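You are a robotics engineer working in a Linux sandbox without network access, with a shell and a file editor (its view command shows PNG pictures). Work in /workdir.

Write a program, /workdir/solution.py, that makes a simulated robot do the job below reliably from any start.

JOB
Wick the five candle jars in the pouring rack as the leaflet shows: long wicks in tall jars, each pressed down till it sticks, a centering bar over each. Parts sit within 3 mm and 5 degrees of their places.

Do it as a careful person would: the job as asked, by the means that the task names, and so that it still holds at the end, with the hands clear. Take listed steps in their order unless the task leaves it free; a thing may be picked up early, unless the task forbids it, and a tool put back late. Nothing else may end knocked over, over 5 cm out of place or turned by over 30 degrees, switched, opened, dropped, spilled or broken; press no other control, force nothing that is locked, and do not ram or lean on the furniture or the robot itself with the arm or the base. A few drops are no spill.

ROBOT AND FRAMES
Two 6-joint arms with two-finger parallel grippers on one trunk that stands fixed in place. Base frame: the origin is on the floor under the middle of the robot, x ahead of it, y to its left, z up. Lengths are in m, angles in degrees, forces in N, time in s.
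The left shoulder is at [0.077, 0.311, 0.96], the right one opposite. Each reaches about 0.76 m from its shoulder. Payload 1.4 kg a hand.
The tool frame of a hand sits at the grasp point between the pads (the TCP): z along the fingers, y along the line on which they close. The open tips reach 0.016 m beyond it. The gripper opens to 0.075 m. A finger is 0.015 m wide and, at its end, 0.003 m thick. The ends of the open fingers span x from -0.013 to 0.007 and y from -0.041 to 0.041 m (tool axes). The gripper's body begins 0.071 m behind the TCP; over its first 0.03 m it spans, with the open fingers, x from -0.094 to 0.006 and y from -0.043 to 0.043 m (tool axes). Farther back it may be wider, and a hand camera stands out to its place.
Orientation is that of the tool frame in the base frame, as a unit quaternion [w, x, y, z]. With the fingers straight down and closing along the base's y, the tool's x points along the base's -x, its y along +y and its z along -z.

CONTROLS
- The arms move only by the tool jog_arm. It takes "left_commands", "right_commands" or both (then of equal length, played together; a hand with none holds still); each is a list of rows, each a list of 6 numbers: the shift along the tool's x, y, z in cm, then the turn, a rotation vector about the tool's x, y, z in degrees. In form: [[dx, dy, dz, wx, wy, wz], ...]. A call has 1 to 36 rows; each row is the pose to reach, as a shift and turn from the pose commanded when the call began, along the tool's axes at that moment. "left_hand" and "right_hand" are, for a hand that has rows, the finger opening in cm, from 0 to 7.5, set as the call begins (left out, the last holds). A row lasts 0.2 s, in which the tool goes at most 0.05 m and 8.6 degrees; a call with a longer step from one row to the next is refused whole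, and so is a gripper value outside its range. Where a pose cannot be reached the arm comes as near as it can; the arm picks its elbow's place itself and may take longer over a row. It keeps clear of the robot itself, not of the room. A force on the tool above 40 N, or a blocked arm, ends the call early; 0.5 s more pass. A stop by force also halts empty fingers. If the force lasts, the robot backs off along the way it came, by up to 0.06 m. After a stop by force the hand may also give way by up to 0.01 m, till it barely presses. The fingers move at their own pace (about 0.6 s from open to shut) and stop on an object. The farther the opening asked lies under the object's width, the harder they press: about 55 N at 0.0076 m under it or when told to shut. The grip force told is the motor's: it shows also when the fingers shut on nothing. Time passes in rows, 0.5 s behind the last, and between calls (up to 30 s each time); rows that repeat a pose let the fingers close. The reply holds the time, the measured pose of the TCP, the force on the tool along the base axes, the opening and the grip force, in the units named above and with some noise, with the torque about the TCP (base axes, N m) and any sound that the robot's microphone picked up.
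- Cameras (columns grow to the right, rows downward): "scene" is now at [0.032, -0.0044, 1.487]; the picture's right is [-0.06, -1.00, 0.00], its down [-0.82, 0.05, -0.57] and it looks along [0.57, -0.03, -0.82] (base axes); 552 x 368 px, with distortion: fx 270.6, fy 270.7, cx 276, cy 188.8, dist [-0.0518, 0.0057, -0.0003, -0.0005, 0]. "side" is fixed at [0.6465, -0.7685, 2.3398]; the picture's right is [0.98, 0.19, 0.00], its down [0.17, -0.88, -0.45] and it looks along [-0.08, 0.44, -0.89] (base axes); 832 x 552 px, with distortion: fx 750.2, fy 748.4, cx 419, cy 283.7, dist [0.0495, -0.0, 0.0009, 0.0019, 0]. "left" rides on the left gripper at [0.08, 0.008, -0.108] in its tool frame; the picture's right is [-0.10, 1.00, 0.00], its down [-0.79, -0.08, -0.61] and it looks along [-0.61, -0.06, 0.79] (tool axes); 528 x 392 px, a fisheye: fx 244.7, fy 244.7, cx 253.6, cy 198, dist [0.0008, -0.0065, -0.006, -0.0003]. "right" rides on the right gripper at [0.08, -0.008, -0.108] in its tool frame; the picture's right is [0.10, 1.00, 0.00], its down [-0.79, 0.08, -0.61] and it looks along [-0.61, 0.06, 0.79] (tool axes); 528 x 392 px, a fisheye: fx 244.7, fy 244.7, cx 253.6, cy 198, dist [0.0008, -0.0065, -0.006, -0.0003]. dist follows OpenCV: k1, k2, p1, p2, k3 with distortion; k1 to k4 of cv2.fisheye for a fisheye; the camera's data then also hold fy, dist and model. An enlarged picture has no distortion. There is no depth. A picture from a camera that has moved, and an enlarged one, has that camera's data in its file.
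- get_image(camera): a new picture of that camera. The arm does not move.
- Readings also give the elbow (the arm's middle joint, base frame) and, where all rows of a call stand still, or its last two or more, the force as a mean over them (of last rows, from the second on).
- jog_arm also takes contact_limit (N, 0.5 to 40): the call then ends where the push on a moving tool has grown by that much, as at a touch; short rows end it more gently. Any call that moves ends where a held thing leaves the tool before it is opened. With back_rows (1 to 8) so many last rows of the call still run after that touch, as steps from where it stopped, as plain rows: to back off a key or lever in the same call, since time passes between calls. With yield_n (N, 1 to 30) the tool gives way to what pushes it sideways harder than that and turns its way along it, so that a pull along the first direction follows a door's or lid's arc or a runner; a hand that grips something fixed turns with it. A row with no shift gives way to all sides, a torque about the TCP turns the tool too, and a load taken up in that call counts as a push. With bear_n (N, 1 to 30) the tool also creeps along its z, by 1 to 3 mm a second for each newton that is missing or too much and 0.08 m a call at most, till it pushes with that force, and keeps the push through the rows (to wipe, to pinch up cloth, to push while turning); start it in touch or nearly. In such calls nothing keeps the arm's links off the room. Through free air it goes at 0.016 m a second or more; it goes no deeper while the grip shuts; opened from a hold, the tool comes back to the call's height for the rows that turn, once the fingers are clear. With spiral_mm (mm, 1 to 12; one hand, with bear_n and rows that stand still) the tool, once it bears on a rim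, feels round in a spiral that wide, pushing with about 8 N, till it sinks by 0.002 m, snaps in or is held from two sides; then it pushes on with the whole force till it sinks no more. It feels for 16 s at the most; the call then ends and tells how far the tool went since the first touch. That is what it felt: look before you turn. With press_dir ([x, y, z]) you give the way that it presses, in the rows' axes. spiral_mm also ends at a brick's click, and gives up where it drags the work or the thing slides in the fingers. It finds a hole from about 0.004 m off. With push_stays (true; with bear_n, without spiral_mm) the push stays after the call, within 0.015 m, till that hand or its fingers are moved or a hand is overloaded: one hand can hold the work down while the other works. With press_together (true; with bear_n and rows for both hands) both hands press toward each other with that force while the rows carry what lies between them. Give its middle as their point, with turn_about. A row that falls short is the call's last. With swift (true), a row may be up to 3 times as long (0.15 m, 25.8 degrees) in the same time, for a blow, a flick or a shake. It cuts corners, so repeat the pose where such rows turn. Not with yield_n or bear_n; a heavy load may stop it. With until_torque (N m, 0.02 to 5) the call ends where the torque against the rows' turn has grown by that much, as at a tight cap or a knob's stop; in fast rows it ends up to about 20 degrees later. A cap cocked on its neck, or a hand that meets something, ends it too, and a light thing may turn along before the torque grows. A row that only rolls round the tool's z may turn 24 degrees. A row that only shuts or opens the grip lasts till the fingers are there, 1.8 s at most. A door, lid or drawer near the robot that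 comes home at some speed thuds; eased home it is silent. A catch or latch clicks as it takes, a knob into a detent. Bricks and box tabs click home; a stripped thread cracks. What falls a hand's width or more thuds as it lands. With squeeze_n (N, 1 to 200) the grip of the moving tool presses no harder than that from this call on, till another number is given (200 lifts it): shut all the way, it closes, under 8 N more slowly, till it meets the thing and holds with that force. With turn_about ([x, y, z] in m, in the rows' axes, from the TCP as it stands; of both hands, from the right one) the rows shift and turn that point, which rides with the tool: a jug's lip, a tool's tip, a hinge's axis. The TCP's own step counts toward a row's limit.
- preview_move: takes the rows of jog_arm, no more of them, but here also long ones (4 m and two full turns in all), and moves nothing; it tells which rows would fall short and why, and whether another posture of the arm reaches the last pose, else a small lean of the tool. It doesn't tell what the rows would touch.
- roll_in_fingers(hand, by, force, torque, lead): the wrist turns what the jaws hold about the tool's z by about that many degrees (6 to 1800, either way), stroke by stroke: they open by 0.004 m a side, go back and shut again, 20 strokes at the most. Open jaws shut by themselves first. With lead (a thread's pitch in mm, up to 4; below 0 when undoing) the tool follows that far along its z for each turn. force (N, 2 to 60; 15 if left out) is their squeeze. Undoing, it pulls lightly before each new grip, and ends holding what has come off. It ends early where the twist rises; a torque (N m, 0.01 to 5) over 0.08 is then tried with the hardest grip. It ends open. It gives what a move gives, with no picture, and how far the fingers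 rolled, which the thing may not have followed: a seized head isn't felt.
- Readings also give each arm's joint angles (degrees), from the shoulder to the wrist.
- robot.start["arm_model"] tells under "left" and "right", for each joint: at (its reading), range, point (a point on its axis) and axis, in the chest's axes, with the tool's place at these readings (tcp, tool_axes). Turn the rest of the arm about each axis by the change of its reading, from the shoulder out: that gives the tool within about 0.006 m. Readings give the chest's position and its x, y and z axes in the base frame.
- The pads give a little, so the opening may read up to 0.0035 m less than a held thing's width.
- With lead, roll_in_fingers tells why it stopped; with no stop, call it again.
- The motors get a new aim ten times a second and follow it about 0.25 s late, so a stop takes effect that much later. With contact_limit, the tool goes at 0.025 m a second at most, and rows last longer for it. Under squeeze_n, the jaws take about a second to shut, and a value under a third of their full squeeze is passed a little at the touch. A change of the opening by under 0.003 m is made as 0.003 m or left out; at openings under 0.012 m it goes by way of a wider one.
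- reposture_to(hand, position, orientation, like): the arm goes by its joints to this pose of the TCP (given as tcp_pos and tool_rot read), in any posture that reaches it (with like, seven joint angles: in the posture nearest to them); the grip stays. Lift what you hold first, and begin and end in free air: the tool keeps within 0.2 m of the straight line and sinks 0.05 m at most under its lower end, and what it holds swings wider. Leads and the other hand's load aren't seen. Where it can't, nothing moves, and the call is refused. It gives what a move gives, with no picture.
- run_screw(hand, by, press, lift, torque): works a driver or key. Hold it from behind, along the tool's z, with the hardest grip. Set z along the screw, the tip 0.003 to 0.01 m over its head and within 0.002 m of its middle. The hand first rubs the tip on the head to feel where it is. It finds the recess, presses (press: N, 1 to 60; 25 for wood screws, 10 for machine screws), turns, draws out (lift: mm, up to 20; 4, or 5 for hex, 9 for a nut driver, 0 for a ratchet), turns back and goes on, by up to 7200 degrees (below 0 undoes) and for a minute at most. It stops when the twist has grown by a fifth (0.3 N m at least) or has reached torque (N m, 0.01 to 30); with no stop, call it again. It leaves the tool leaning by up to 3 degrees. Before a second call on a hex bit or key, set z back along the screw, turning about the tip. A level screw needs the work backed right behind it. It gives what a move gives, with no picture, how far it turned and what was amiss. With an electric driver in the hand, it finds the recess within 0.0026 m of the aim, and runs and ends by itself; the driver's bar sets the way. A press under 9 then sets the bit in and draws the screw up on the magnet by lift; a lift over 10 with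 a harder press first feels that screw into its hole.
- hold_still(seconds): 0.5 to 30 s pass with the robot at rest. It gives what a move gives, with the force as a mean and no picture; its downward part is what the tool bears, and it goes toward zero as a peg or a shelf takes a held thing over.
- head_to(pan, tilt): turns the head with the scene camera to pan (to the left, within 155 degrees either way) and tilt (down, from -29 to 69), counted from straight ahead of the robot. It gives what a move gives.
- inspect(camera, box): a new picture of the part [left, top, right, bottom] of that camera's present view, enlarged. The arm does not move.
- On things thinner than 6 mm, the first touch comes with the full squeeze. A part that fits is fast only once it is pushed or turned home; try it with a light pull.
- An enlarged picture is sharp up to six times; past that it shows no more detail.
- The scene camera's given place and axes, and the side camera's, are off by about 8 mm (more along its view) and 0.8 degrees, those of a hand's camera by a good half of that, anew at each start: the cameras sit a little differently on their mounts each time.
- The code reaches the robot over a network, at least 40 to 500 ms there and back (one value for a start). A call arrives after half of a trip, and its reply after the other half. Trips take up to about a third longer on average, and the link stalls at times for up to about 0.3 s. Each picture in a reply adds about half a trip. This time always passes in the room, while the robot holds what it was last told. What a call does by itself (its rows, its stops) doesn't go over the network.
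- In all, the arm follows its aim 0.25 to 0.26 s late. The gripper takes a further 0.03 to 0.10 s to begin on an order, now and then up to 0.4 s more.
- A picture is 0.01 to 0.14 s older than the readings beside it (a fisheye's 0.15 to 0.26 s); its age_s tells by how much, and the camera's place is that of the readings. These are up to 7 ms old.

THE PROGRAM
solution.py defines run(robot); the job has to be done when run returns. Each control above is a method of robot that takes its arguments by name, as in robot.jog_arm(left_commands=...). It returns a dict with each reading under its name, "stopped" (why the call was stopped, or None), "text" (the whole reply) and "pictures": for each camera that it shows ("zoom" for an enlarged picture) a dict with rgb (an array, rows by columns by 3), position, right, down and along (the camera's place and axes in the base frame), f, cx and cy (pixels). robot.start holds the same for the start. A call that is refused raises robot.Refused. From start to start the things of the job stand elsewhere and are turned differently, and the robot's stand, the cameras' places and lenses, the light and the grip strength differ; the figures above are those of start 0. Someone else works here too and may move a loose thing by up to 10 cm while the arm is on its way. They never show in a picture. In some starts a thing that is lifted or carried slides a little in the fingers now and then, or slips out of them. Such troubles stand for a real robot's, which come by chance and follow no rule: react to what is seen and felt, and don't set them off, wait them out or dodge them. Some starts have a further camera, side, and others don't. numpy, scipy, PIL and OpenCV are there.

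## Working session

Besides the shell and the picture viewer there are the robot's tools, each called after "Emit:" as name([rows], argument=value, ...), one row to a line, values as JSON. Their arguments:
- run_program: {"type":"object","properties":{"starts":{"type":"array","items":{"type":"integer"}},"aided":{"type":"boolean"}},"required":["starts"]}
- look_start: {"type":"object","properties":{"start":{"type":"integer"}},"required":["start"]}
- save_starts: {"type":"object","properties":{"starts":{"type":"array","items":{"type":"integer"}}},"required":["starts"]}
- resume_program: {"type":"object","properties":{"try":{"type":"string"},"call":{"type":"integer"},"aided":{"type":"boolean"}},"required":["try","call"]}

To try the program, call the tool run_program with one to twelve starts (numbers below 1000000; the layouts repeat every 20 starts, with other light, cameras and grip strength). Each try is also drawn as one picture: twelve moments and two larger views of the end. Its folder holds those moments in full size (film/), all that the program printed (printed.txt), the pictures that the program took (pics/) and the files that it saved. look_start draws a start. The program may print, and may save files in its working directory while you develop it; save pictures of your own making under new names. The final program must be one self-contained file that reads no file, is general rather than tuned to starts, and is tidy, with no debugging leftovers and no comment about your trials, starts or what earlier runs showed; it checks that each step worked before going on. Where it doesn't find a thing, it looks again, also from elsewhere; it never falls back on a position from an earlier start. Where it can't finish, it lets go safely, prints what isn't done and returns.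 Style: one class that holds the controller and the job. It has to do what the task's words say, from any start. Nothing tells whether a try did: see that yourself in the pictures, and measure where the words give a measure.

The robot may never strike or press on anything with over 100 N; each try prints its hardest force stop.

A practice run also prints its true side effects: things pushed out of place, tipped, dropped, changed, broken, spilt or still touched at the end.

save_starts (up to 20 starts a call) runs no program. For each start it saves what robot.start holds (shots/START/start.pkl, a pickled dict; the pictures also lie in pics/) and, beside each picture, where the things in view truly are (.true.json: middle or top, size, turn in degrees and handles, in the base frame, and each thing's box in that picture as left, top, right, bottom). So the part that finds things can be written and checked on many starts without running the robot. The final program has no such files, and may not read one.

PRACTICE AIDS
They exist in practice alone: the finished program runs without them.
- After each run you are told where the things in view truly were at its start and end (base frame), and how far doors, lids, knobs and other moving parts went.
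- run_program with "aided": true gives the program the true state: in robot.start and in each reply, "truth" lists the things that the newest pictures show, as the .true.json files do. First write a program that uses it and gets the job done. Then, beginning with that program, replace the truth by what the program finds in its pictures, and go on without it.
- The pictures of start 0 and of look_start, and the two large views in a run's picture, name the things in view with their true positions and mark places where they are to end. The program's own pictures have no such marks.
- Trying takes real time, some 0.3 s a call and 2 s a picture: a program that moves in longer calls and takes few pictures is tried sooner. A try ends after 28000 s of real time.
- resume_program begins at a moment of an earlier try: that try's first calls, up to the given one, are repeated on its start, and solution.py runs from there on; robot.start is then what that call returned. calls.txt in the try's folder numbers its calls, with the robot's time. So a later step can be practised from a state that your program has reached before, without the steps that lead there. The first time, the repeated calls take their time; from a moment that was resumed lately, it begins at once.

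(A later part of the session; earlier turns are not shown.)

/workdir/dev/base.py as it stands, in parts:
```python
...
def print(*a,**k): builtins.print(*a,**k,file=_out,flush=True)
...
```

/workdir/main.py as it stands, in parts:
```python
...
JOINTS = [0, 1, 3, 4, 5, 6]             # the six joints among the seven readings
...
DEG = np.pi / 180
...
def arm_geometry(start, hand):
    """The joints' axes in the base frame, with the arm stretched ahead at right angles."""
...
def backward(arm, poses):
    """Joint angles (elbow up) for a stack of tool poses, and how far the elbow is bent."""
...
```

```bash
cd /workdir && export OMP_NUM_THREADS=1 && grep -v "jog \|TEXT" runs/007_start11/out.txt | cut -c1-420; tail -22 runs/007_start11/out.txt | head -8 | cut -c1-300; cat > dev/t5.py <<'E'
import sys;sys.path[:0]=['dev','.']
from t1 import *
for run in sys.argv[1:]:
    st=pickle.load(open(f'runs/{run}/start.pkl','rb'));R=pickle.load(open(f'runs/{run}/follow.pkl','rb'));a=arm_geometry(st,'left')
    q=np.array([r[3] for r in R])/DEG;m=backward(a,np.array([r[4] for r in R]))[0]/DEG;ja=np.array([r[5] for r in R])[:,JOINTS]
    print((m-ja).mean(0),(m-ja).std(0))
    for i in range(1,50):print(R[i][1],R[i][2],' | '.join(f'{q[i,j]-q[i-1,j]:5.2f} {m[i,j]-m[i-1,j]:5.2f} {q[i,j]-m[i,j]:5.2f}' for j in range(6)))
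E
python3 dev/t5.py 007_start11
```

```text
  park right [0s]
reposture 4.0 [ 1.2 -1.8  2.9] [-0.28 -0.31  0.28] clock: 4.0
left_tcp_pos: [0.3212, 0.1982, 0.9229]
left_tool_rot: [0.003, 0.147, 0.989, -0.002]
left_contact_force: [0.6, -1.4, 0.6]
left_wrist_torque: [0.0, 0.01, 0.04]
left_width: 0.075
left_finger_force: 0.0
left_joint angles: [20.6, 12.3, 0.0, 103.9, 63.4, 89.8, 3.8]
left_elbow: [0.1308, 0.273, 1.218]
right_tcp_pos: [0.2616, -0.1205, 0.9974]
right_tool_rot: [0.003, -0.002, 1.0, 0.004]
right_contact_force: [0.2, -0.7, 0.5]
right_wrist_torque: [-0.01, -0.02, -0.02]
right_width: 0.075
right_finger_force: 0.2
right_joint angles: [36.1, 6.7, 0.0, 93.5, 79.4, 89.9, 35.9]
right_elbow: [0.101, -0.2699, 1.2219]
chest position: [-0.0001, 0.0001, 0.9598]
chest axes: [[1.0, 0.0, 0.0], [0.0, 1.0, 0.0], [0.0, 0.0, 1.0]]
head pan, tilt: [6.4, 67.0]
{'stopped': None, 'text': 'every row is in reach', 'every row is in reach': '', 'pictures': {}}
Traceback (most recent call last):
  File "solution.py", line 1414, in run
    absolute(T);q0=backward(a,T[None])[0][0];q=q0.copy()
    ~~~~~~~~^^^
  File "solution.py", line 1409, in absolute
    s.reply=robot.reposture_to(hand=h,position=T[:3,3].tolist(),orientation=[q[3],*q[:3]],like=s.reply[h+'_joint angles']);a.command=T;s.note_motion(h,s.reading(h))
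            ~~~~~~~~~~~~~~~~~~^^^^^^^^^^^^^^^^^^^^^^^^^^^^^^^^^^^^^^^^^^^^^^^^^^^^^^^^^^^^^^^^^^^^^^^^^^^^^^^^^^^^^^^^^^^^
Refused: it found no way there; nothing moved

    jog left n1  t78 at [315.78 190.77 910.88] lag [-1.03 -0.06 -0.74] [-0.13  0.56 -0.1 ] F [-0.1, -0.6, -1.5] w 0.075 0.0 
       TEXT left joints allow a turn about the tool's z of: [130.0, -120.0]
    jog left n3  t80 at [317.27 190.76 912.01] lag [-0.43 -0.45 -0.9 ] [-0.13  0.34 -0.17] F [0.7, -0.6, -0.2] w 0.075 0.1 
       TEXT left joints allow a turn about the tool's z of: [130.0, -120.0]
    jog left n3  t81 at [317.49 194.09 912.63] lag [-1.28 -1.24 -0.91] [-0.2   0.48 -0.01] F [-1.0, -1.3, -0.8] w 0.075 0.0 
       TEXT left joints allow a turn about the tool's z of: [130.0, -120.0]
    jog left n3  t82 at [316.91 196.2  913.24] lag [-0.7  -1.19 -0.02] [-0.09  0.23 -0.06] F [-0.3, 0.4, -0.4] w 0.075 0.1 
       TEXT left joints allow a turn about the tool's z of: [130.0, -120.0]
[ 0.02  0.01 -0.06  0.05  0.    0.02] [0.04 0.06 0.06 0.07 0.05 0.06]
1 2  0.00  0.01 -0.01 |  0.00  0.17 -0.27 |  1.50  1.15  0.87 |  0.80  0.44 -0.17 |  0.80  0.57  0.39 |  0.20  0.01  0.06
3 0  1.50  1.27  0.22 | -0.05 -0.05 -0.27 | -0.20  0.57  0.10 | -0.05 -0.22 -0.00 |  0.00  0.28  0.11 | -0.80 -0.46 -0.29
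1 2 -1.50 -1.21 -0.07 |  0.05 -0.10 -0.12 | -0.80 -0.30 -0.40 | -0.05 -0.09  0.04 | -0.10  0.02 -0.01 | -1.50 -1.68 -0.10
1 0  0.10  0.21 -0.18 |  0.00 -0.02 -0.10 | -0.80 -0.89 -0.31 |  0.20 -0.02  0.26 |  1.50  1.23  0.27 |  0.20 -0.02  0.11
3 2  0.40  0.26 -0.05 | -0.20 -0.12 -0.18 | -0.40 -0.50 -0.22 | -0.20 -0.02  0.08 | -1.50 -0.92 -0.31 |  0.80  0.84  0.07
1 0 -0.10 -0.21  0.06 | -0.05  0.02 -0.25 |  0.20 -0.04  0.02 |  0.00  0.09 -0.01 |  0.05 -0.25 -0.02 |  0.80  0.60  0.27
1 2  0.05  0.11 -0.00 | -0.80 -0.68 -0.37 | -0.10 -0.24  0.17 | -0.80 -0.65 -0.16 |  1.50  1.39  0.10 |  0.05  0.19  0.13
3 0  0.10 -0.00  0.10 | -1.50 -1.51 -0.36 | -0.80 -0.51 -0.12 | -0.10 -0.12 -0.14 | -0.40 -0.15 -0.16 | -0.40 -0.28  0.01
1 2 -0.05 -0.06  0.12 |  0.05 -0.04 -0.27 | -0.40 -0.24 -0.28 |  0.80  0.47  0.19 | -1.50 -1.33 -0.33 |  0.05  0.10 -0.04
1 0  0.00  0.13 -0.02 |  0.40 -0.03  0.16 |  0.80  0.40  0.12 |  0.05 -0.05  0.29 | -0.20 -0.18 -0.35 |  0.10  0.03  0.03
3 2  0.00 -0.04  0.02 |  0.80  0.88  0.08 | -0.20  0.08 -0.16 |  0.40  0.52  0.17 | -0.05 -0.19 -0.21 |  0.20 -0.03  0.27
1 0  0.80  0.59  0.24 |  1.50  1.01  0.57 |  0.00  0.06 -0.22 | -0.05 -0.04  0.16 |  0.05 -0.09 -0.07 |  0.05  0.03  0.29
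1 2  0.00  0.00  0.23 | -0.10  0.15  0.31 | -0.20 -0.01 -0.41 |  0.40  0.36  0.21 |  0.40  0.13  0.21 |  0.20  0.00  0.49
3 0 -0.05  0.19 -0.01 |  0.00  0.13  0.18 |  0.00 -0.30 -0.11 | -0.05  0.17 -0.01 | -0.10  0.00  0.10 | -0.05  0.19  0.24
1 2 -0.40 -0.28 -0.14 | -0.80 -0.00 -0.62 |  0.40 -0.17  0.46 |  0.40  0.56 -0.17 |  0.10  0.15  0.05 |  1.50  1.23  0.51
1 0 -1.50 -1.50 -0.14 |  0.20 -0.09 -0.33 |  0.05  0.18  0.33 | -0.80 -0.59 -0.38 | -1.50 -1.19 -0.26 | -0.10  0.24  0.17
3 2  0.40  0.18  0.09 |  0.80  0.19  0.28 |  0.80  1.02  0.11 |  0.00 -0.35 -0.04 |  1.50  0.75  0.49 | -0.80 -0.53 -0.10
1 0  0.00  0.06  0.03 |  0.40  0.30  0.38 | -0.80 -0.10 -0.59 |  0.40  0.15  0.21 | -0.40  0.04  0.04 | -0.20 -0.05 -0.25
1 2  0.80  0.58  0.25 | -0.10 -0.08  0.36 |  1.50  1.04 -0.13 |  0.40  0.52  0.09 | -0.40 -0.20 -0.15 |  0.10 -0.12 -0.03
3 0 -0.20  0.02  0.03 |  0.80  1.02  0.14 | -1.50 -1.43 -0.20 | -0.20  0.03 -0.15 |  0.80  0.43  0.22 | -0.05 -0.08  0.00
1 2  0.05 -0.02  0.09 | -0.40  0.01 -0.27 |  0.05 -0.09 -0.06 |  0.80  0.70 -0.05 |  0.80  0.69  0.32 | -0.40 -0.24 -0.15
1 0  0.80  0.56  0.34 |  0.00 -0.03 -0.24 | -0.10  0.04 -0.20 | -0.05 -0.14  0.04 | -0.05 -0.09  0.37 | -0.20 -0.26 -0.09
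3 2  0.05  0.20  0.18 | -0.10 -0.12 -0.22 | -0.10 -0.30  0.00 | -0.80 -0.26 -0.50 | -0.80 -0.44  0.01 | -0.05 -0.15  0.00
1 0 -0.20 -0.04  0.02 |  0.00 -0.04 -0.18 | -1.50 -1.57  0.07 |  0.05 -0.03 -0.42 | -0.10  0.00 -0.10 |  0.40  0.07  0.34
1 2  0.40  0.08  0.34 |  0.80  0.13  0.49 |  1.50  1.29  0.28 | -0.05 -0.14 -0.33 | -0.20 -0.04 -0.25 |  0.00  0.09  0.25
3 0 -0.05 -0.01  0.30 | -1.50 -0.76 -0.25 |  0.05  0.09  0.25 |  0.80  0.31  0.16 |  0.10 -0.04 -0.11 |  0.40  0.23  0.41
1 2 -1.50 -1.28  0.07 |  0.40  0.02  0.13 |  0.00  0.03  0.21 | -0.05  0.21 -0.10 | -0.40 -0.40 -0.11 |  0.05  0.10  0.37
1 0  0.00  0.03  0.04 |  0.20  0.17  0.16 |  0.80  0.59  0.43 |  0.40  0.30 -0.00 |  0.05  0.01 -0.07 | -0.05  0.03  0.29
3 2 -1.50 -1.29 -0.16 |  1.50  1.31  0.35 |  0.00  0.28  0.15 | -0.10 -0.02 -0.08 | -0.40 -0.29 -0.18 |  0.00  0.09  0.19
1 0 -1.50 -1.57 -0.10 |  0.00  0.13  0.22 |  0.00  0.06  0.09 | -0.10  0.01 -0.19 | -0.20 -0.21 -0.17 |  0.10 -0.08  0.38
1 2  0.05 -0.09  0.05 |  0.00  0.16  0.06 |  1.50  1.19  0.40 | -0.20 -0.22 -0.16 | -1.50 -1.49 -0.18 |  0.00  0.07  0.31
3 0  0.00  0.14 -0.09 | -0.40 -0.12 -0.23 | -0.20  0.21 -0.01 | -0.40 -0.31 -0.25 | -1.50 -1.15 -0.53 |  0.05  0.32  0.04
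1 2  1.50  1.27  0.14 | -0.80 -0.71 -0.32 | -0.10 -0.08 -0.03 |  0.00 -0.04 -0.21 |  0.40  0.10 -0.24 | -0.05  0.03 -0.04
1 0  0.20  0.02  0.32 | -1.50 -1.69 -0.12 | -0.05 -0.19  0.10 | -0.20  0.07 -0.48 |  1.50  0.85  0.42 | -0.80 -0.71 -0.12
3 2  0.80  1.10  0.02 |  1.50  0.99  0.39 | -0.20  0.04 -0.14 |  0.40 -0.06 -0.01 | -0.05  0.24  0.13 |  0.40  0.26  0.01
1 0  0.05  0.09 -0.02 |  0.10  0.16  0.33 |  0.20  0.07 -0.01 |  0.00  0.02 -0.03 |  0.00  0.07  0.06 | -0.40 -0.25 -0.13
1 2  0.10  0.15 -0.07 |  0.00 -0.02  0.35 |  0.30  0.19  0.09 |  0.00 -0.07  0.03 |  0.00 -0.03  0.09 | -0.10  0.04 -0.27
3 0  0.05 -0.08  0.06 |  0.00  0.27  0.08 |  0.10  0.02  0.17 |  0.00  0.04 -0.01 |  0.00 -0.06  0.15 | -0.05 -0.20 -0.12
1 2  0.10 -0.02  0.17 |  0.00 -0.01  0.09 |  0.05  0.01  0.21 |  0.00 -0.00 -0.01 |  0.00  0.00  0.14 | -0.10 -0.02 -0.20
1 0  0.00 -0.01  0.18 | -0.40  0.02 -0.33 | -1.50 -0.91 -0.38 | -0.10 -0.13  0.02 |  0.20  0.10  0.24 | -0.40 -0.46 -0.15
3 2  0.00  0.00  0.18 | -0.20 -0.10 -0.43 | -0.30 -0.90  0.22 | -0.05  0.23 -0.26 |  0.20  0.27  0.17 |  0.00  0.02 -0.16
1 0  0.00  0.07  0.11 | -0.05 -0.19 -0.29 |  0.00 -0.11  0.33 | -0.30 -0.12 -0.44 |  0.20  0.21  0.17 | -0.30 -0.26 -0.21
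1 2  0.00  0.10  0.01 |  0.00 -0.08 -0.21 | -0.20 -0.11  0.24 | -0.20 -0.15 -0.49 |  0.05  0.07  0.15 |  0.00 -0.12 -0.08
3 0 -0.20 -0.01 -0.18 |  0.00 -0.12 -0.09 |  0.80  0.73  0.31 | -0.05 -0.35 -0.20 |  0.80  0.75  0.20 |  1.50  0.92  0.49
1 2  0.00 -0.12 -0.06 |  0.00 -0.10  0.01 |  0.05  0.31  0.05 | -0.30 -0.21 -0.28 |  0.00 -0.00  0.20 |  0.20  0.22  0.47
1 0 -0.05  0.13 -0.25 |  0.00  0.07 -0.06 |  0.05 -0.08  0.18 | -0.10  0.08 -0.46 |  0.20  0.33  0.07 |  0.10  0.27  0.31
3 2 -0.10 -0.19 -0.15 |  0.00 -0.00 -0.06 |  0.05  0.05  0.18 | -0.30 -0.38 -0.38 |  0.20  0.07  0.20 |  0.00  0.26  0.04
1 0  0.80  0.66 -0.01 | -0.05  0.01 -0.13 |  0.20  0.20  0.18 | -0.80 -1.14 -0.04 | -0.05  0.08  0.07 | -0.10 -0.04 -0.02
1 2  0.20  0.08  0.11 |  0.00 -0.03 -0.10 |  0.05  0.15  0.08 | -0.05  0.01 -0.10 | -0.20  0.09 -0.22 | -0.10 -0.15  0.03
```

```bash
cd /workdir && ls -la . src dev runs && wc -l src/*.py dev/*.py && cat dev/mk.sh
```

```text
.:
total 176
drwxr-xr-x  9 agent agent  4096 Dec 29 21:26 .
drwxr-xr-x 22 root  root   4096 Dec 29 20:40 ..
drwxr-xr-x  2 agent agent  4096 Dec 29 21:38 dev
-rw-r--r--  1 agent agent 68103 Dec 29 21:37 main.py
drwxr-xr-x  2 agent agent  4096 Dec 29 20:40 pics
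drwxr-xr-x 11 agent agent  4096 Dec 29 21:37 runs
drwxr-xr-x 22 agent agent  4096 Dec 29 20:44 shots
-rw-r--r--  1 agent agent 72795 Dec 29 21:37 solution.py
drwxr-xr-x  2 agent agent  4096 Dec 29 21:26 src
drwxr-xr-x  3 agent agent  4096 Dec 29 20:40 start0
drwxr-xr-x  2 agent agent  4096 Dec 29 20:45 v

dev:
total 495940
drwxr-xr-x 2 agent agent      4096 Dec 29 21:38 .
drwxr-xr-x 9 agent agent      4096 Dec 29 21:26 ..
-rw-r--r-- 1 agent agent    203737 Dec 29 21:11 005_start1.pkl
-rw-r--r-- 1 agent agent    188649 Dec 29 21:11 005_start14.pkl
-rw-r--r-- 1 agent agent    188649 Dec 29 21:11 005_start9.pkl
-rw-r--r-- 1 agent agent      2204 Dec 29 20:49 base.py
-rw-r--r-- 1 agent agent    609826 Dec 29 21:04 cal.pkl
-rw-r--r-- 1 agent agent  21318701 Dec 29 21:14 close.pkl
-rw-r--r-- 1 agent agent       976 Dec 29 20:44 dev_layouts.py
-rw-r--r-- 1 agent agent       687 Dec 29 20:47 e1.py
-rw-r--r-- 1 agent agent      1553 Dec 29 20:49 e2.py
-rw-r--r-- 1 agent agent      1765 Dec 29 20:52 e3.py
-rw-r--r-- 1 agent agent      2556 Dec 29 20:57 ed.py
-rw-r--r-- 1 agent agent      4310 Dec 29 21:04 f1.py
-rw-r--r-- 1 agent agent      1096 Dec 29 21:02 f2.py
-rw-r--r-- 1 agent agent      1352 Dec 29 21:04 f3.py
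-rw-r--r-- 1 agent agent      2143 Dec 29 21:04 f4.py
-rw-r--r-- 1 agent agent      1039 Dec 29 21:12 f5.py
-rw-r--r-- 1 agent agent      2881 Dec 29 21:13 f6.py
-rw-r--r-- 1 agent agent  75283911 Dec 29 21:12 fing.pkl
-rw-r--r-- 1 agent agent      1135 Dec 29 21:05 g1.py
-rw-r--r-- 1 agent agent      1671 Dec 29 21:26 h1.py
-rw-r--r-- 1 agent agent      1752 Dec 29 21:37 h2.py
-rw-r--r-- 1 agent agent      1829 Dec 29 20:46 kin.py
-rw-r--r-- 1 agent agent      2940 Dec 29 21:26 log.py
-rwxr-xr-x 1 agent agent       180 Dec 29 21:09 mk.sh
-rw-r--r-- 1 agent agent       772 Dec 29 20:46 reach.py
-rw-r--r-- 1 agent agent       838 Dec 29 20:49 sheet.py
-rw-r--r-- 1 agent agent      2376 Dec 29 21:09 t1.py
-rw-r--r-- 1 agent agent      1274 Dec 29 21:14 t2.py
-rw-r--r-- 1 agent agent      1693 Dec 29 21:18 t3.py
-rw-r--r-- 1 agent agent      1393 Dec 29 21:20 t4.py
-rw-r--r-- 1 agent agent       526 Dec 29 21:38 t5.py
-rw-r--r-- 1 agent agent 136635498 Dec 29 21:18 wide_005_start1.pkl
-rw-r--r-- 1 agent agent 136635498 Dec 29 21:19 wide_005_start14.pkl
-rw-r--r-- 1 agent agent 136635498 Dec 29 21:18 wide_005_start9.pkl

runs:
total 44
drwxr-xr-x 11 agent agent 4096 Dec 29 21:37 .
drwxr-xr-x  9 agent agent 4096 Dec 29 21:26 ..
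drwxr-xr-x  4 agent agent 4096 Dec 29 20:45 002_start0
drwxr-xr-x  4 agent agent 4096 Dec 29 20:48 003_start0
drwxr-xr-x  4 agent agent 4096 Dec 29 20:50 004_start0
drwxr-xr-x  4 agent agent 4096 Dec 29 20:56 005_start1
drwxr-xr-x  4 agent agent 4096 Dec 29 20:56 005_start14
drwxr-xr-x  4 agent agent 4096 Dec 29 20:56 005_start9
drwxr-xr-x  5 agent agent 4096 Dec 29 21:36 006_start11
drwxr-xr-x  5 agent agent 4096 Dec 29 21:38 007_start11
drwxr-xr-x  5 agent agent 4096 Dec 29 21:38 007_start13

src:
total 88
drwxr-xr-x 2 agent agent  4096 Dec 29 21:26 .
drwxr-xr-x 9 agent agent  4096 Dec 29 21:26 ..
-rw-r--r-- 1 agent agent 20983 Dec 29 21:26 a_head.py
-rw-r--r-- 1 agent agent  5536 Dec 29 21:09 b_vision.py
-rw-r--r-- 1 agent agent 15794 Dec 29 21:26 c_filter.py
-rw-r--r-- 1 agent agent  2306 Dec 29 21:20 d_track.py
-rw-r--r-- 1 agent agent 10498 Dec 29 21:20 e_move.py
-rw-r--r-- 1 agent agent  5369 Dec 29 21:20 f_plan.py
-rw-r--r-- 1 agent agent  7617 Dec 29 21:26 g_handle.py
   463 src/a_head.py
   112 src/b_vision.py
   292 src/c_filter.py
    49 src/d_track.py
   189 src/e_move.py
    93 src/f_plan.py
   153 src/g_handle.py
    39 dev/base.py
    12 dev/dev_layouts.py
    15 dev/e1.py
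    30 dev/e2.py
    28 dev/e3.py
    40 dev/ed.py
    67 dev/f1.py
    18 dev/f2.py
    22 dev/f3.py
    27 dev/f4.py
    20 dev/f5.py
    47 dev/f6.py
    17 dev/g1.py
    28 dev/h1.py
    25 dev/h2.py
    35 dev/kin.py
    52 dev/log.py
    20 dev/reach.py
    12 dev/sheet.py
    39 dev/t1.py
    24 dev/t2.py
    25 dev/t3.py
    26 dev/t4.py
     7 dev/t5.py
  2026 total
#!/bin/bash
# builds main.py from src; solution.py = main.py + optional dev hook
cd /workdir; cat src/[a-z]_*.py > main.py; if [ -n "$1" ]; then cat main.py "$@" > solution.py; fi
```

```bash
cd /workdir && cat src/a_head.py
```

```text
"""Wick five candle jars in the pouring rack: jars, then wicks, then centering bars.

One Kalman filter holds the reading errors of both arms, the mounts of the hand
cameras and the pose of every part. It is fed by fitting edge models of the parts
to enlarged hand-camera pictures. The filter's world frame is the base frame,
shifted so that the top of the work board lies exactly at z = BOARD.
"""
import itertools
from types import SimpleNamespace

import cv2
import numpy as np
from scipy.ndimage import gaussian_filter1d
from scipy.spatial import ConvexHull, cKDTree
from scipy.spatial.transform import Rotation

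HANDS = ("left", "right")
OTHER = {"left": "right", "right": "left"}
JOINTS = [0, 1, 3, 4, 5, 6]             # the six joints among the seven readings
UP = np.array([0.0, 0.0, 1.0])
MM = 0.001
DEG = np.pi / 180

# Sizes (m). Each part's origin is the middle of its foot (the board's, of its top), z up.
BOARD, BOARD_THICKNESS, BOARD_HALF = 0.75, 0.011, (0.168, 0.378)
TABLE = BOARD - BOARD_THICKNESS
RACK_HALF = (0.1948, 0.0389)
RACK_PLATE, RACK_PITCH = 0.0066, 0.078
RING_OUTER, RING_OUTER_TOP = 0.0328, 0.0178
RING_INNER, RING_INNER_TOP = 0.0255, 0.0167
JAR_RADIUS, JAR_WALL, JAR_FLOOR = 0.025, 0.0025, 0.005
JAR_HEIGHT = {"short": 0.048, "tall": 0.066}
WICK_HEIGHT = {"short": 0.074, "tall": 0.092}
WICK_RADIUS, TAB_RADIUS, TAB_THICKNESS = 0.0015, 0.009, 0.001
COLLAR_RADIUS, COLLAR_TOP = 0.0026, 0.006
BAR_HALF = (0.033, 0.008)
BAR_UNDERSIDE, BAR_TOP, BAR_HOLE = 0.005, 0.013, 0.0023
FOOT_INNER, FOOT_HALF_WIDTH = 0.0255, 0.007
LEAFLET_ORDER = ("short", "tall", "short", "tall", "short")

FAIR_FIT, SURE_FIT = 0.5, 0.75          # shares of a model's edges found in a picture
OPEN_BY = 0.014                         # the open fingers' room around a part
PICK_RISE = 0.045                       # how far above a grip the hand waits and looks
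STOP_COST = 2.5                         # of putting a part down on the way

# A finger in the tool frame, its pad at y = 0: the edges that its hand's camera sees, and
# sections (z, x of its back, thickness) from the tip to the root.
FINGER_OUTER_EDGE = np.array([(5.44, 2.83, 15), (5.71, 7.69, -13.3), (5.73, 22.55, -49)]) * MM
FINGER_BACK_EDGE = np.array([(-17.85, 0.06, 0), (-45.1, 1.88, -30)]) * MM
FINGER_TIP_EDGE = np.array([(4.25, 0.6, 16), (4.25, 1.4, 16)]) * MM
FINGER_SECTIONS = np.array([(16.3, -4, 3), (-13.3, -31, 8), (-34, -51, 17), (-49, -88, 23),
                            (-73, -94, 24)]) * MM

# An arm's share of the filter's state, and how well each entry is known at first.
OFFSET, SAG, BASE, TIP, MOUNT, PLAY = (slice(0, 6), slice(6, 10), slice(10, 16),
                                       slice(16, 19), slice(19, 25), slice(25, 31))
PLAY_SPREAD = np.array([0.5 * MM] * 3 + [0.1 * DEG] * 3)
ARM_SPREAD = np.r_[np.array([1, 1.2, 1.2, 3, 2.5, 3]) * DEG, np.array([0.8, 1.0, 1.6, 2]) * DEG,
                   [12 * MM] * 3, [0.3 * DEG] * 3, [0.6 * MM] * 3,
                   [4.5 * MM] * 3, [0.5 * DEG] * 3, PLAY_SPREAD]
USUAL_SAG = np.array([2.3, -2.0, 5.5, 6.5]) * DEG       # per metre of lever


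# ---------------------------------------------------------------- geometry

def unit(v):
    return v / np.maximum(np.linalg.norm(v, axis=-1, keepdims=True), 1e-12)


def turn(vector):
    """The rotation matrix of a rotation vector."""
    return cv2.Rodrigues(np.asarray(vector, float))[0]


def frame(position=(0, 0, 0), rotation=None):
    pose = np.eye(4)
    pose[:3, 3] = position
    if rotation is not None:
        pose[:3, :3] = rotation
    return pose


def inverse(pose):
    return frame(-pose[:3, :3].T @ pose[:3, 3], pose[:3, :3].T)


def carry(pose, points):
    return np.asarray(points) @ pose[..., :3, :3].swapaxes(-1, -2) + pose[..., None, :3, 3].squeeze(
        -2 if pose.ndim == 2 else ())


def nudged(pose, twist):
    """A pose shifted, and turned about its own origin, along its parent's axes."""
    return frame(pose[:3, 3] + twist[:3], turn(twist[3:]) @ pose[:3, :3])


def shifted(poses, shift):
    poses = poses.copy()
    poses[..., :3, 3] += shift
    return poses


def twist_between(start, end):
    rotation = Rotation.from_matrix(end[:3, :3] @ start[:3, :3].T)
    return np.r_[end[:3, 3] - start[:3, 3], rotation.as_rotvec()]


def between(start, end, shift, angle):
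    """Poses on the straight way from start to end, in steps no longer than given."""
    twist = twist_between(start, end)
    count = int(max(np.linalg.norm(twist[:3]) / shift, np.linalg.norm(twist[3:]) / angle)) + 1
    return [nudged(start, twist * step / count) for step in range(1, count + 1)]


def capped(vector, length):
    return vector * min(1, length / max(np.linalg.norm(vector), 1e-12))


def lever(arm):
    """Maps a twist about one point to the same motion about a point `arm` away."""
    matrix = np.eye(6)
    matrix[:3, 3:] = np.cross(np.eye(3), arm).T
    return matrix


def twice(rotation):
    return np.kron(np.eye(2), rotation)


def tilt_of(pose):
    return np.arccos(np.clip(pose[2, 2], -1, 1))


def yaw_of(pose):
    return np.arctan2(pose[1, 0], pose[0, 0])


def level_frame(position, yaw=0.0):
    return frame(position, turn(UP * yaw))


def tool_frame(position, heading, lean):
    """Fingers down, the camera looking along `heading`, the tips leaning that way by `lean`."""
    return frame(position, turn(UP * heading) @ turn([0, np.pi - lean, 0]))


def convex(corners):
    """A convex solid as its corners and bounding planes."""
    corners = np.array(corners, float)
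    return corners, np.unique(ConvexHull(corners).equations.round(6), axis=0)


def block(xs, ys, zs):
    return convex(list(itertools.product(xs, ys, zs)))


def finger(side):
    return [convex([(x, side * y, z) for z, back, thickness in pair
                    for x in (back, 0.006) for y in (0, thickness)])
            for pair in zip(FINGER_SECTIONS, FINGER_SECTIONS[1:])]


FINGERS = {side: finger(side) for side in (-1, 1)}
PALM = [block((-0.094, 0.006), (-0.05, 0.05), (-0.101, -0.071)),
        block((-0.094, -0.010), (-0.036, 0.036), (-0.27, -0.101))]
CAMERA_BODY = [block((0.072, 0.106), (-0.022, 0.022), (-0.134, -0.100)),
               block((-0.02, 0.08), (-0.014, 0.014), (-0.126, -0.108))]
BAR_BODY = block((-BAR_HALF[0], BAR_HALF[0]), (-BAR_HALF[1], BAR_HALF[1]), (BAR_UNDERSIDE, BAR_TOP))
BOARD_BODY = block((-BOARD_HALF[0], BOARD_HALF[0]), (-BOARD_HALF[1], BOARD_HALF[1]),
                   (-BOARD_THICKNESS, 0))
# Balls (x, y, z, radius) in the tool frame that cover a hand.
HAND_BALLS = np.array([(-0.01, 0, -0.015, 0.05), (-0.044, 0, -0.085, 0.08), (0.03, 0, -0.117, 0.03),
                       (0.09, 0, -0.117, 0.035), (-0.044, 0, -0.17, 0.055)])


def hand_solids(opening, camera=True):
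    """The hand as (solid, its shift in the tool frame)."""
    solids = [(solid, np.array([0, side * opening / 2, 0]))
              for side in (-1, 1) for solid in FINGERS[side]]
    return solids + [(solid, np.zeros(3)) for solid in PALM + (CAMERA_BODY if camera else [])]


def hand_gaps(tools, opening, points, most=0.02):
    """How far, up to `most`, each of a stack of tool poses keeps the hand from the points."""
    gaps = np.full(len(tools), most)
    if len(tools) and len(points):
        points = points[cKDTree(tools[:, :3, 3]).query(points)[0] < 0.25]
        local = ((points - tools[:, None, :3, 3]) @ tools[:, :3, :3]).astype(np.float32)
        which, near = np.nonzero(np.abs(local[..., 1]) < max(0.05, opening / 2 + 0.025) + most)
        local = local[which, near]
        for (corners, planes), shift in hand_solids(opening):
            boxed = ((local > corners.min(0) + shift - most)
                     & (local < corners.max(0) + shift + most)).all(1)
            outside = ((local[boxed] - shift) @ planes[:, :3].T + planes[:, 3]).max(1)
            np.minimum.at(gaps, which[boxed], outside)
    return gaps


def hand_corners(opening):
    return np.vstack([corners + shift for (corners, _), shift in hand_solids(opening)])


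def hidden_by_solid(eye, points, planes, margin):
    """Which sight lines pass through a convex solid grown by `margin`."""
    start = planes[:, :3] @ eye + planes[:, 3] - margin
    rate = (points - eye) @ planes[:, :3].T
    rate[np.abs(rate) < 1e-12] = 1e-12
    crossing = -start / rate
    enter = np.where(rate < 0, crossing, 0).max(1)
    leave = np.where(rate > 0, crossing, 1).min(1)
    return np.maximum(enter, 0) < np.minimum(leave, 1)


def hidden_by_tube(eye, points, inner, outer, low, high):
    """Which sight lines pass through the wall of an upright tube."""
    ray = points - eye
    rise = np.where(np.abs(ray[:, 2]) < 1e-9, 1e-9, ray[:, 2])
    ends = np.sort([(low - eye[2]) / rise, (high - eye[2]) / rise], axis=0)
    enter, leave = np.maximum(ends[0], 0), np.minimum(ends[1], 1)
    flat = ray[:, :2]
    nearest = np.clip(-(flat @ eye[:2]) / np.maximum((flat ** 2).sum(1), 1e-12), enter, leave)
    near, first, last = (np.linalg.norm(eye[:2] + t[:, None] * flat, axis=1)
                         for t in (nearest, enter, leave))
    return (enter < leave) & (near < outer) & (np.maximum(first, last) > inner)


def hidden_by_part(part, eye, points, own):
    """Which points (in the part's frame) the part hides; `own` for points on its own edges."""
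    grow = -0.9 * MM if own else 0.7 * MM
    if part.kind == "jar":
        top = part.height + (-0.6 * MM if own else grow)
        return (hidden_by_tube(eye, points, JAR_RADIUS - JAR_WALL - grow, JAR_RADIUS + grow, MM, top)
                | hidden_by_tube(eye, points, -1, JAR_RADIUS + grow, MM, JAR_FLOOR - MM))
    if part.kind == "wick":
        return hidden_by_tube(eye, points, -1, WICK_RADIUS + grow, 0, part.height + grow)
    if part.kind == "bar":
        return hidden_by_solid(eye, points, BAR_BODY[1], -0.3 * MM if own else grow)
    if part.kind == "board":
        return hidden_by_solid(eye, points, BOARD_BODY[1], -3 * MM)
    return np.any([hidden_by_tube(eye - seat, points - seat, RING_INNER - grow, RING_OUTER + grow,
                                  MM, RING_OUTER_TOP + 2 * min(grow, 0))
                   for seat in map(ring_seat, range(5))], axis=0)


def ring_seat(index):
    return np.array([(index - 2) * RACK_PITCH, 0, 0])


# ---------------------------------------------------------------- edge models
# A row is a point, its tangent, the radius of the rounding whose outline is seen
# there, and two directions: the edge shows if the eye lies towards either of them.

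def circle_edge(radius, z, count, rounding=0.0, outward=0.0, upward=1.0, middle=(0, 0, 0)):
    angle = (np.arange(count) + 0.5) * 2 * np.pi / count
    radial = np.c_[np.cos(angle), np.sin(angle), 0 * angle]
    facing = outward * radial + upward * UP
    return np.c_[middle + radius * radial + z * UP, np.cross(UP, radial),
                 np.full(count, rounding), facing, facing]


def line_edge(start, end, count, rounding=0.0, faces=((0, 0, 0), (0, 0, 0))):
    start, end = np.array(start, float), np.array(end, float)
    points = start + np.outer((np.arange(count) + 0.5) / count, end - start)
    return np.c_[points, np.tile(np.r_[unit(end - start), rounding, faces[0], faces[1]], (count, 1))]


def rod_edges(radius, low, high, count):
    return [line_edge(UP * low, UP * high, count, side * radius) for side in (-1, 1)]


def block_edges(low, high, spacing):
    low, high, axes, edges = np.array(low), np.array(high), np.eye(3), []
    for a, b, c in ((0, 1, 2), (1, 2, 0), (2, 0, 1)):
        for i, j in itertools.product((0, 1), repeat=2):
            start = low + (high - low) * (axes[b] * i + axes[c] * j)
            length = high[a] - low[a]
            edges.append(line_edge(start, start + axes[a] * length, max(2, round(length / spacing)),
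                                   faces=(axes[b] * (2 * i - 1), axes[c] * (2 * j - 1))))
    return edges


def rack_edges():
    edges = block_edges((-RACK_HALF[0], -RACK_HALF[1], 0), (*RACK_HALF, RACK_PLATE), 0.012)
    edges = [edge for edge in edges if edge[0, 2] > RACK_PLATE - 1e-6]
    for seat in map(ring_seat, range(5)):
        edges += [circle_edge(RING_OUTER, RING_OUTER_TOP, 44, middle=seat),
                  circle_edge(RING_INNER, RING_INNER_TOP, 44, middle=seat),
                  circle_edge(RING_INNER, RACK_PLATE, 24, outward=-1, upward=-0.25, middle=seat)]
    return edges


def board_edges():
    return block_edges(BOARD_BODY[0].min(0), BOARD_BODY[0].max(0), 0.006)


def jar_edges(height):
    lip = JAR_WALL / 2
    return [circle_edge(JAR_RADIUS - lip, height - lip, 80, -lip, outward=-1, upward=0.1),
            circle_edge(JAR_RADIUS - lip, height - lip, 80, lip, outward=1, upward=0.1),
            circle_edge(JAR_RADIUS - JAR_WALL, JAR_FLOOR, 36, outward=-1, upward=0),
            circle_edge(JAR_RADIUS - lip, lip, 40, -lip, outward=1, upward=0),
            circle_edge(JAR_RADIUS - lip, lip, 40, lip, outward=-1, upward=-0.1),
            *rod_edges(JAR_RADIUS, 0.002, height - 0.002, 14)]


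def wick_edges(height):
    rim = TAB_THICKNESS / 2
    return [circle_edge(TAB_RADIUS, TAB_THICKNESS, 48, outward=-1, upward=0),
            circle_edge(TAB_RADIUS, rim, 48, outward=1, upward=0),
            circle_edge(WICK_RADIUS, height, 20, outward=-1, upward=0),
            *rod_edges(COLLAR_RADIUS, TAB_THICKNESS, COLLAR_TOP, 3),
            *rod_edges(WICK_RADIUS, COLLAR_TOP + 0.002, height, 26)]


def bar_edges():
    length, width = BAR_HALF
    edges = block_edges((-length, -width, BAR_UNDERSIDE), (length, width, BAR_TOP), 0.0025)
    for low, high in ((-length, -FOOT_INNER), (FOOT_INNER, length)):
        foot = block_edges((low, -FOOT_HALF_WIDTH, 0), (high, FOOT_HALF_WIDTH, BAR_UNDERSIDE), 0.004)
        edges += [edge for edge in foot if edge[0, 2] < BAR_UNDERSIDE - 1e-6]
    return edges + [circle_edge(BAR_HOLE, BAR_TOP, 20),
                    circle_edge(BAR_HOLE, BAR_UNDERSIDE, 20, upward=-1)]


RING_ZONE = circle_edge(RING_OUTER + 0.012, 0, 12)[:, :3]


def finger_edges(opening):
    edges = []
    for side in (-1, 1):
        for line, count in ((FINGER_OUTER_EDGE, 20), (FINGER_BACK_EDGE, 16), (FINGER_TIP_EDGE, 3)):
            line = (line + [0, opening / 2, 0]) * [1, side, 1]
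            edges += [line_edge(start + 0.08 * (end - start), end - 0.08 * (end - start), count)
                      for start, end in zip(line, line[1:])]
    return edges


def outline(edges, eye):
    """Where the edges are seen from `eye`, and which of them face it."""
    middle, tangent, rounding = edges[:, :3], edges[:, 3:6], edges[:, 6:7]
    sight = middle - eye
    facing = np.minimum((sight * edges[:, 7:10]).sum(1), (sight * edges[:, 10:13]).sum(1)) <= 0
    across = sight - tangent * (sight * tangent).sum(1, keepdims=True)
    sine = np.minimum(np.abs(rounding) / np.linalg.norm(across, axis=1, keepdims=True), 0.99)
    across = unit(across)
    points = (middle + rounding * np.sqrt(1 - sine ** 2) * np.cross(tangent, across)
              - np.abs(rounding) * sine * across)
    return points, facing


def surface_points(kind, height):
    """Points on a part's surface, for keeping clear of it."""
    if kind == "jar":
        rings = [circle_edge(JAR_RADIUS, z, 24) for z in np.linspace(0, height, 6)]
    elif kind == "wick":
        rings = [circle_edge(TAB_RADIUS, 0, 8), line_edge((0, 0, 0), UP * (height + 0.003), 16)]
    elif kind == "bar":
        rings = block_edges((-BAR_HALF[0], -BAR_HALF[1], 0), (*BAR_HALF, BAR_TOP), 0.008)
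    elif kind == "board":
        rings = [edge for edge in board_edges() if edge[0, 2] > -1e-6]
    else:
        rings = [circle_edge(RING_OUTER, height, 24, middle=ring_seat(k)) for k in range(5)]
        rings += block_edges((-RACK_HALF[0], -RACK_HALF[1], 0), (*RACK_HALF, RACK_PLATE), 0.015)
    return np.vstack(rings)[:, :3]


def new_part(kind, size=None):
    height = {"jar": JAR_HEIGHT.get(size), "wick": WICK_HEIGHT.get(size),
              "bar": BAR_TOP, "rack": RING_OUTER_TOP + 0.002, "board": 0.0}[kind]
    edges = {"jar": lambda: jar_edges(height), "wick": lambda: wick_edges(height),
             "bar": bar_edges, "rack": rack_edges, "board": board_edges}[kind]()
    part = SimpleNamespace(kind=kind, size=size, height=height, edges=np.vstack(edges),
                           skin=surface_points(kind, height), pose=np.eye(4), parent=None,
                           states=None, name=f"{size} {kind}" if size else kind)
    part.grips = grips(part) if kind in ("jar", "wick", "bar") else []
    return part


def symmetries(part):
    """Turns about a part's axis that leave it looking the same."""
    count = 2 if part.kind == "bar" else 24
    return np.array([level_frame((0, 0, 0), 2 * np.pi * k / count) for k in range(count)])


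def grips(part):
    """Ways to hold a part: the tool's pose in the part's frame, the width held and a cost."""
    if part.kind == "jar":
        spots = [(UP * (part.height - depth), 0, 2 * JAR_RADIUS, 0.004, cost)
                 for depth, cost in ((0.014, 0), (0.008, 0.5))]
    elif part.kind == "wick":
        spots = [(UP * (part.height - depth), 0, 2 * WICK_RADIUS, along, cost)
                 for depth, along, cost in ((0.011, 0.005, 0), (0.012, 0.0135, 1.5), (0.03, 0.013, 2))]
    else:
        middle = (BAR_UNDERSIDE + BAR_TOP) / 2
        spots = [((x, 0, middle), heading, width, along, cost + extra)
                 for x, heading, width, cost in ((0, 0, 2 * BAR_HALF[1], 0), (-0.013, 0, 2 * BAR_HALF[1], 0.8),
                                                 (0.013, 0, 2 * BAR_HALF[1], 0.8),
                                                 (0, np.pi / 2, 2 * BAR_HALF[0], 0.4))
                 for along, extra in ((0.0100, 0), (0.0125, 0.3), (0.0145, 0.8))]
    ways = []
    for point, heading, width, along, cost in spots:
        pad = frame([(0.016 - along) / 3, 0, -along])
        tools = np.array([tool_frame(point, heading, lean) @ pad
                          for lean in np.arange(-180, 180, 5) * DEG])
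        tools = tools[hand_gaps(tools, width + 0.012, part.skin) > 0.004]
        ways.append(SimpleNamespace(tools=tools, width=width, cost=cost))
    return ways


# ---------------------------------------------------------------- arm kinematics

def arm_geometry(start, hand):
    """The joints' axes in the base frame, with the arm stretched ahead at right angles."""
    model = start["arm_model"][hand]
    chest = frame(start["chest position"], np.array(start["chest axes"]).T)
    tool = frame(model["tcp"], Rotation.from_matrix(np.array(model["tool_axes"]).T).as_matrix())
    arm = SimpleNamespace(zero=np.radians(model["at"])[JOINTS], tool=chest @ tool,
                          limits=np.radians(model["range"])[JOINTS],
                          points=carry(chest, np.array(model["point"])[JOINTS]),
                          axes=unit(np.array(model["axis"])[JOINTS] @ chest[:3, :3].T))
    zero = np.radians([0, 0, 90, 0, 90, 0])
    arm.tool, arm.points, arm.axes = forward(arm, zero)
    arm.zero = zero
    return arm


def forward(arm, joints):
    """The tool's pose, and a point and the direction of each joint's axis."""
    moved, points, axes = np.eye(4), [], []
    for point, axis, angle in zip(arm.points, arm.axes, joints - arm.zero):
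        points.append(carry(moved, point))
        axes.append(moved[:3, :3] @ axis)
        rotation = turn(axis * angle)
        moved = moved @ frame(point - rotation @ point, rotation)
    return moved @ arm.tool, np.array(points), np.array(axes)


def backward(arm, poses):
    """Joint angles (elbow up) for a stack of tool poses, and how far the elbow is bent."""
    points = arm.points
    wrist_home = np.array([points[4, 0], points[0, 1], points[5, 2]])
    wrist = poses[:, :3, :3] @ carry(inverse(arm.tool), wrist_home) + poses[:, :3, 3]
    swing = np.arctan2(wrist[:, 1] - points[0, 1], wrist[:, 0] - points[0, 0])
    unswing = Rotation.from_rotvec(-np.outer(swing, UP)).as_matrix()
    change = unswing @ poses[:, :3, :3] @ arm.tool[:3, :3].T
    pitch = np.arctan2(-change[:, 2, 0], change[:, 0, 0])
    pitch = np.where(pitch < -np.pi / 2, pitch + 2 * np.pi, pitch)
    side = np.arcsin(np.clip(change[:, 1, 0], -1, 1))
    roll = np.arctan2(-change[:, 1, 2], change[:, 1, 1])
    flat = points[:, 0] + 1j * points[:, 2]
    upper, lower = flat[2] - flat[1], flat[3] - flat[2]
    radius = np.hypot(*(wrist[:, :2] - points[0, :2]).T)
    span = (points[0, 0] + radius + 1j * wrist[:, 2] - flat[1]
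            - (wrist_home[0] + 1j * wrist_home[2] - flat[3]) * np.exp(-1j * pitch))
    cosine = (abs(span) ** 2 - abs(upper) ** 2 - abs(lower) ** 2) / (2 * abs(upper) * abs(lower))
    bend = np.arccos(np.clip(cosine, -1, 1))
    elbow = bend + np.angle(lower / upper)
    shoulder = np.angle((upper + lower * np.exp(-1j * elbow)) / span)
    signs = np.sign(arm.axes[range(6), [2, 1, 1, 1, 2, 0]])
    joints = arm.zero + signs * np.c_[swing, shoulder, elbow, pitch - shoulder - elbow, side, roll]
    return joints, bend
```

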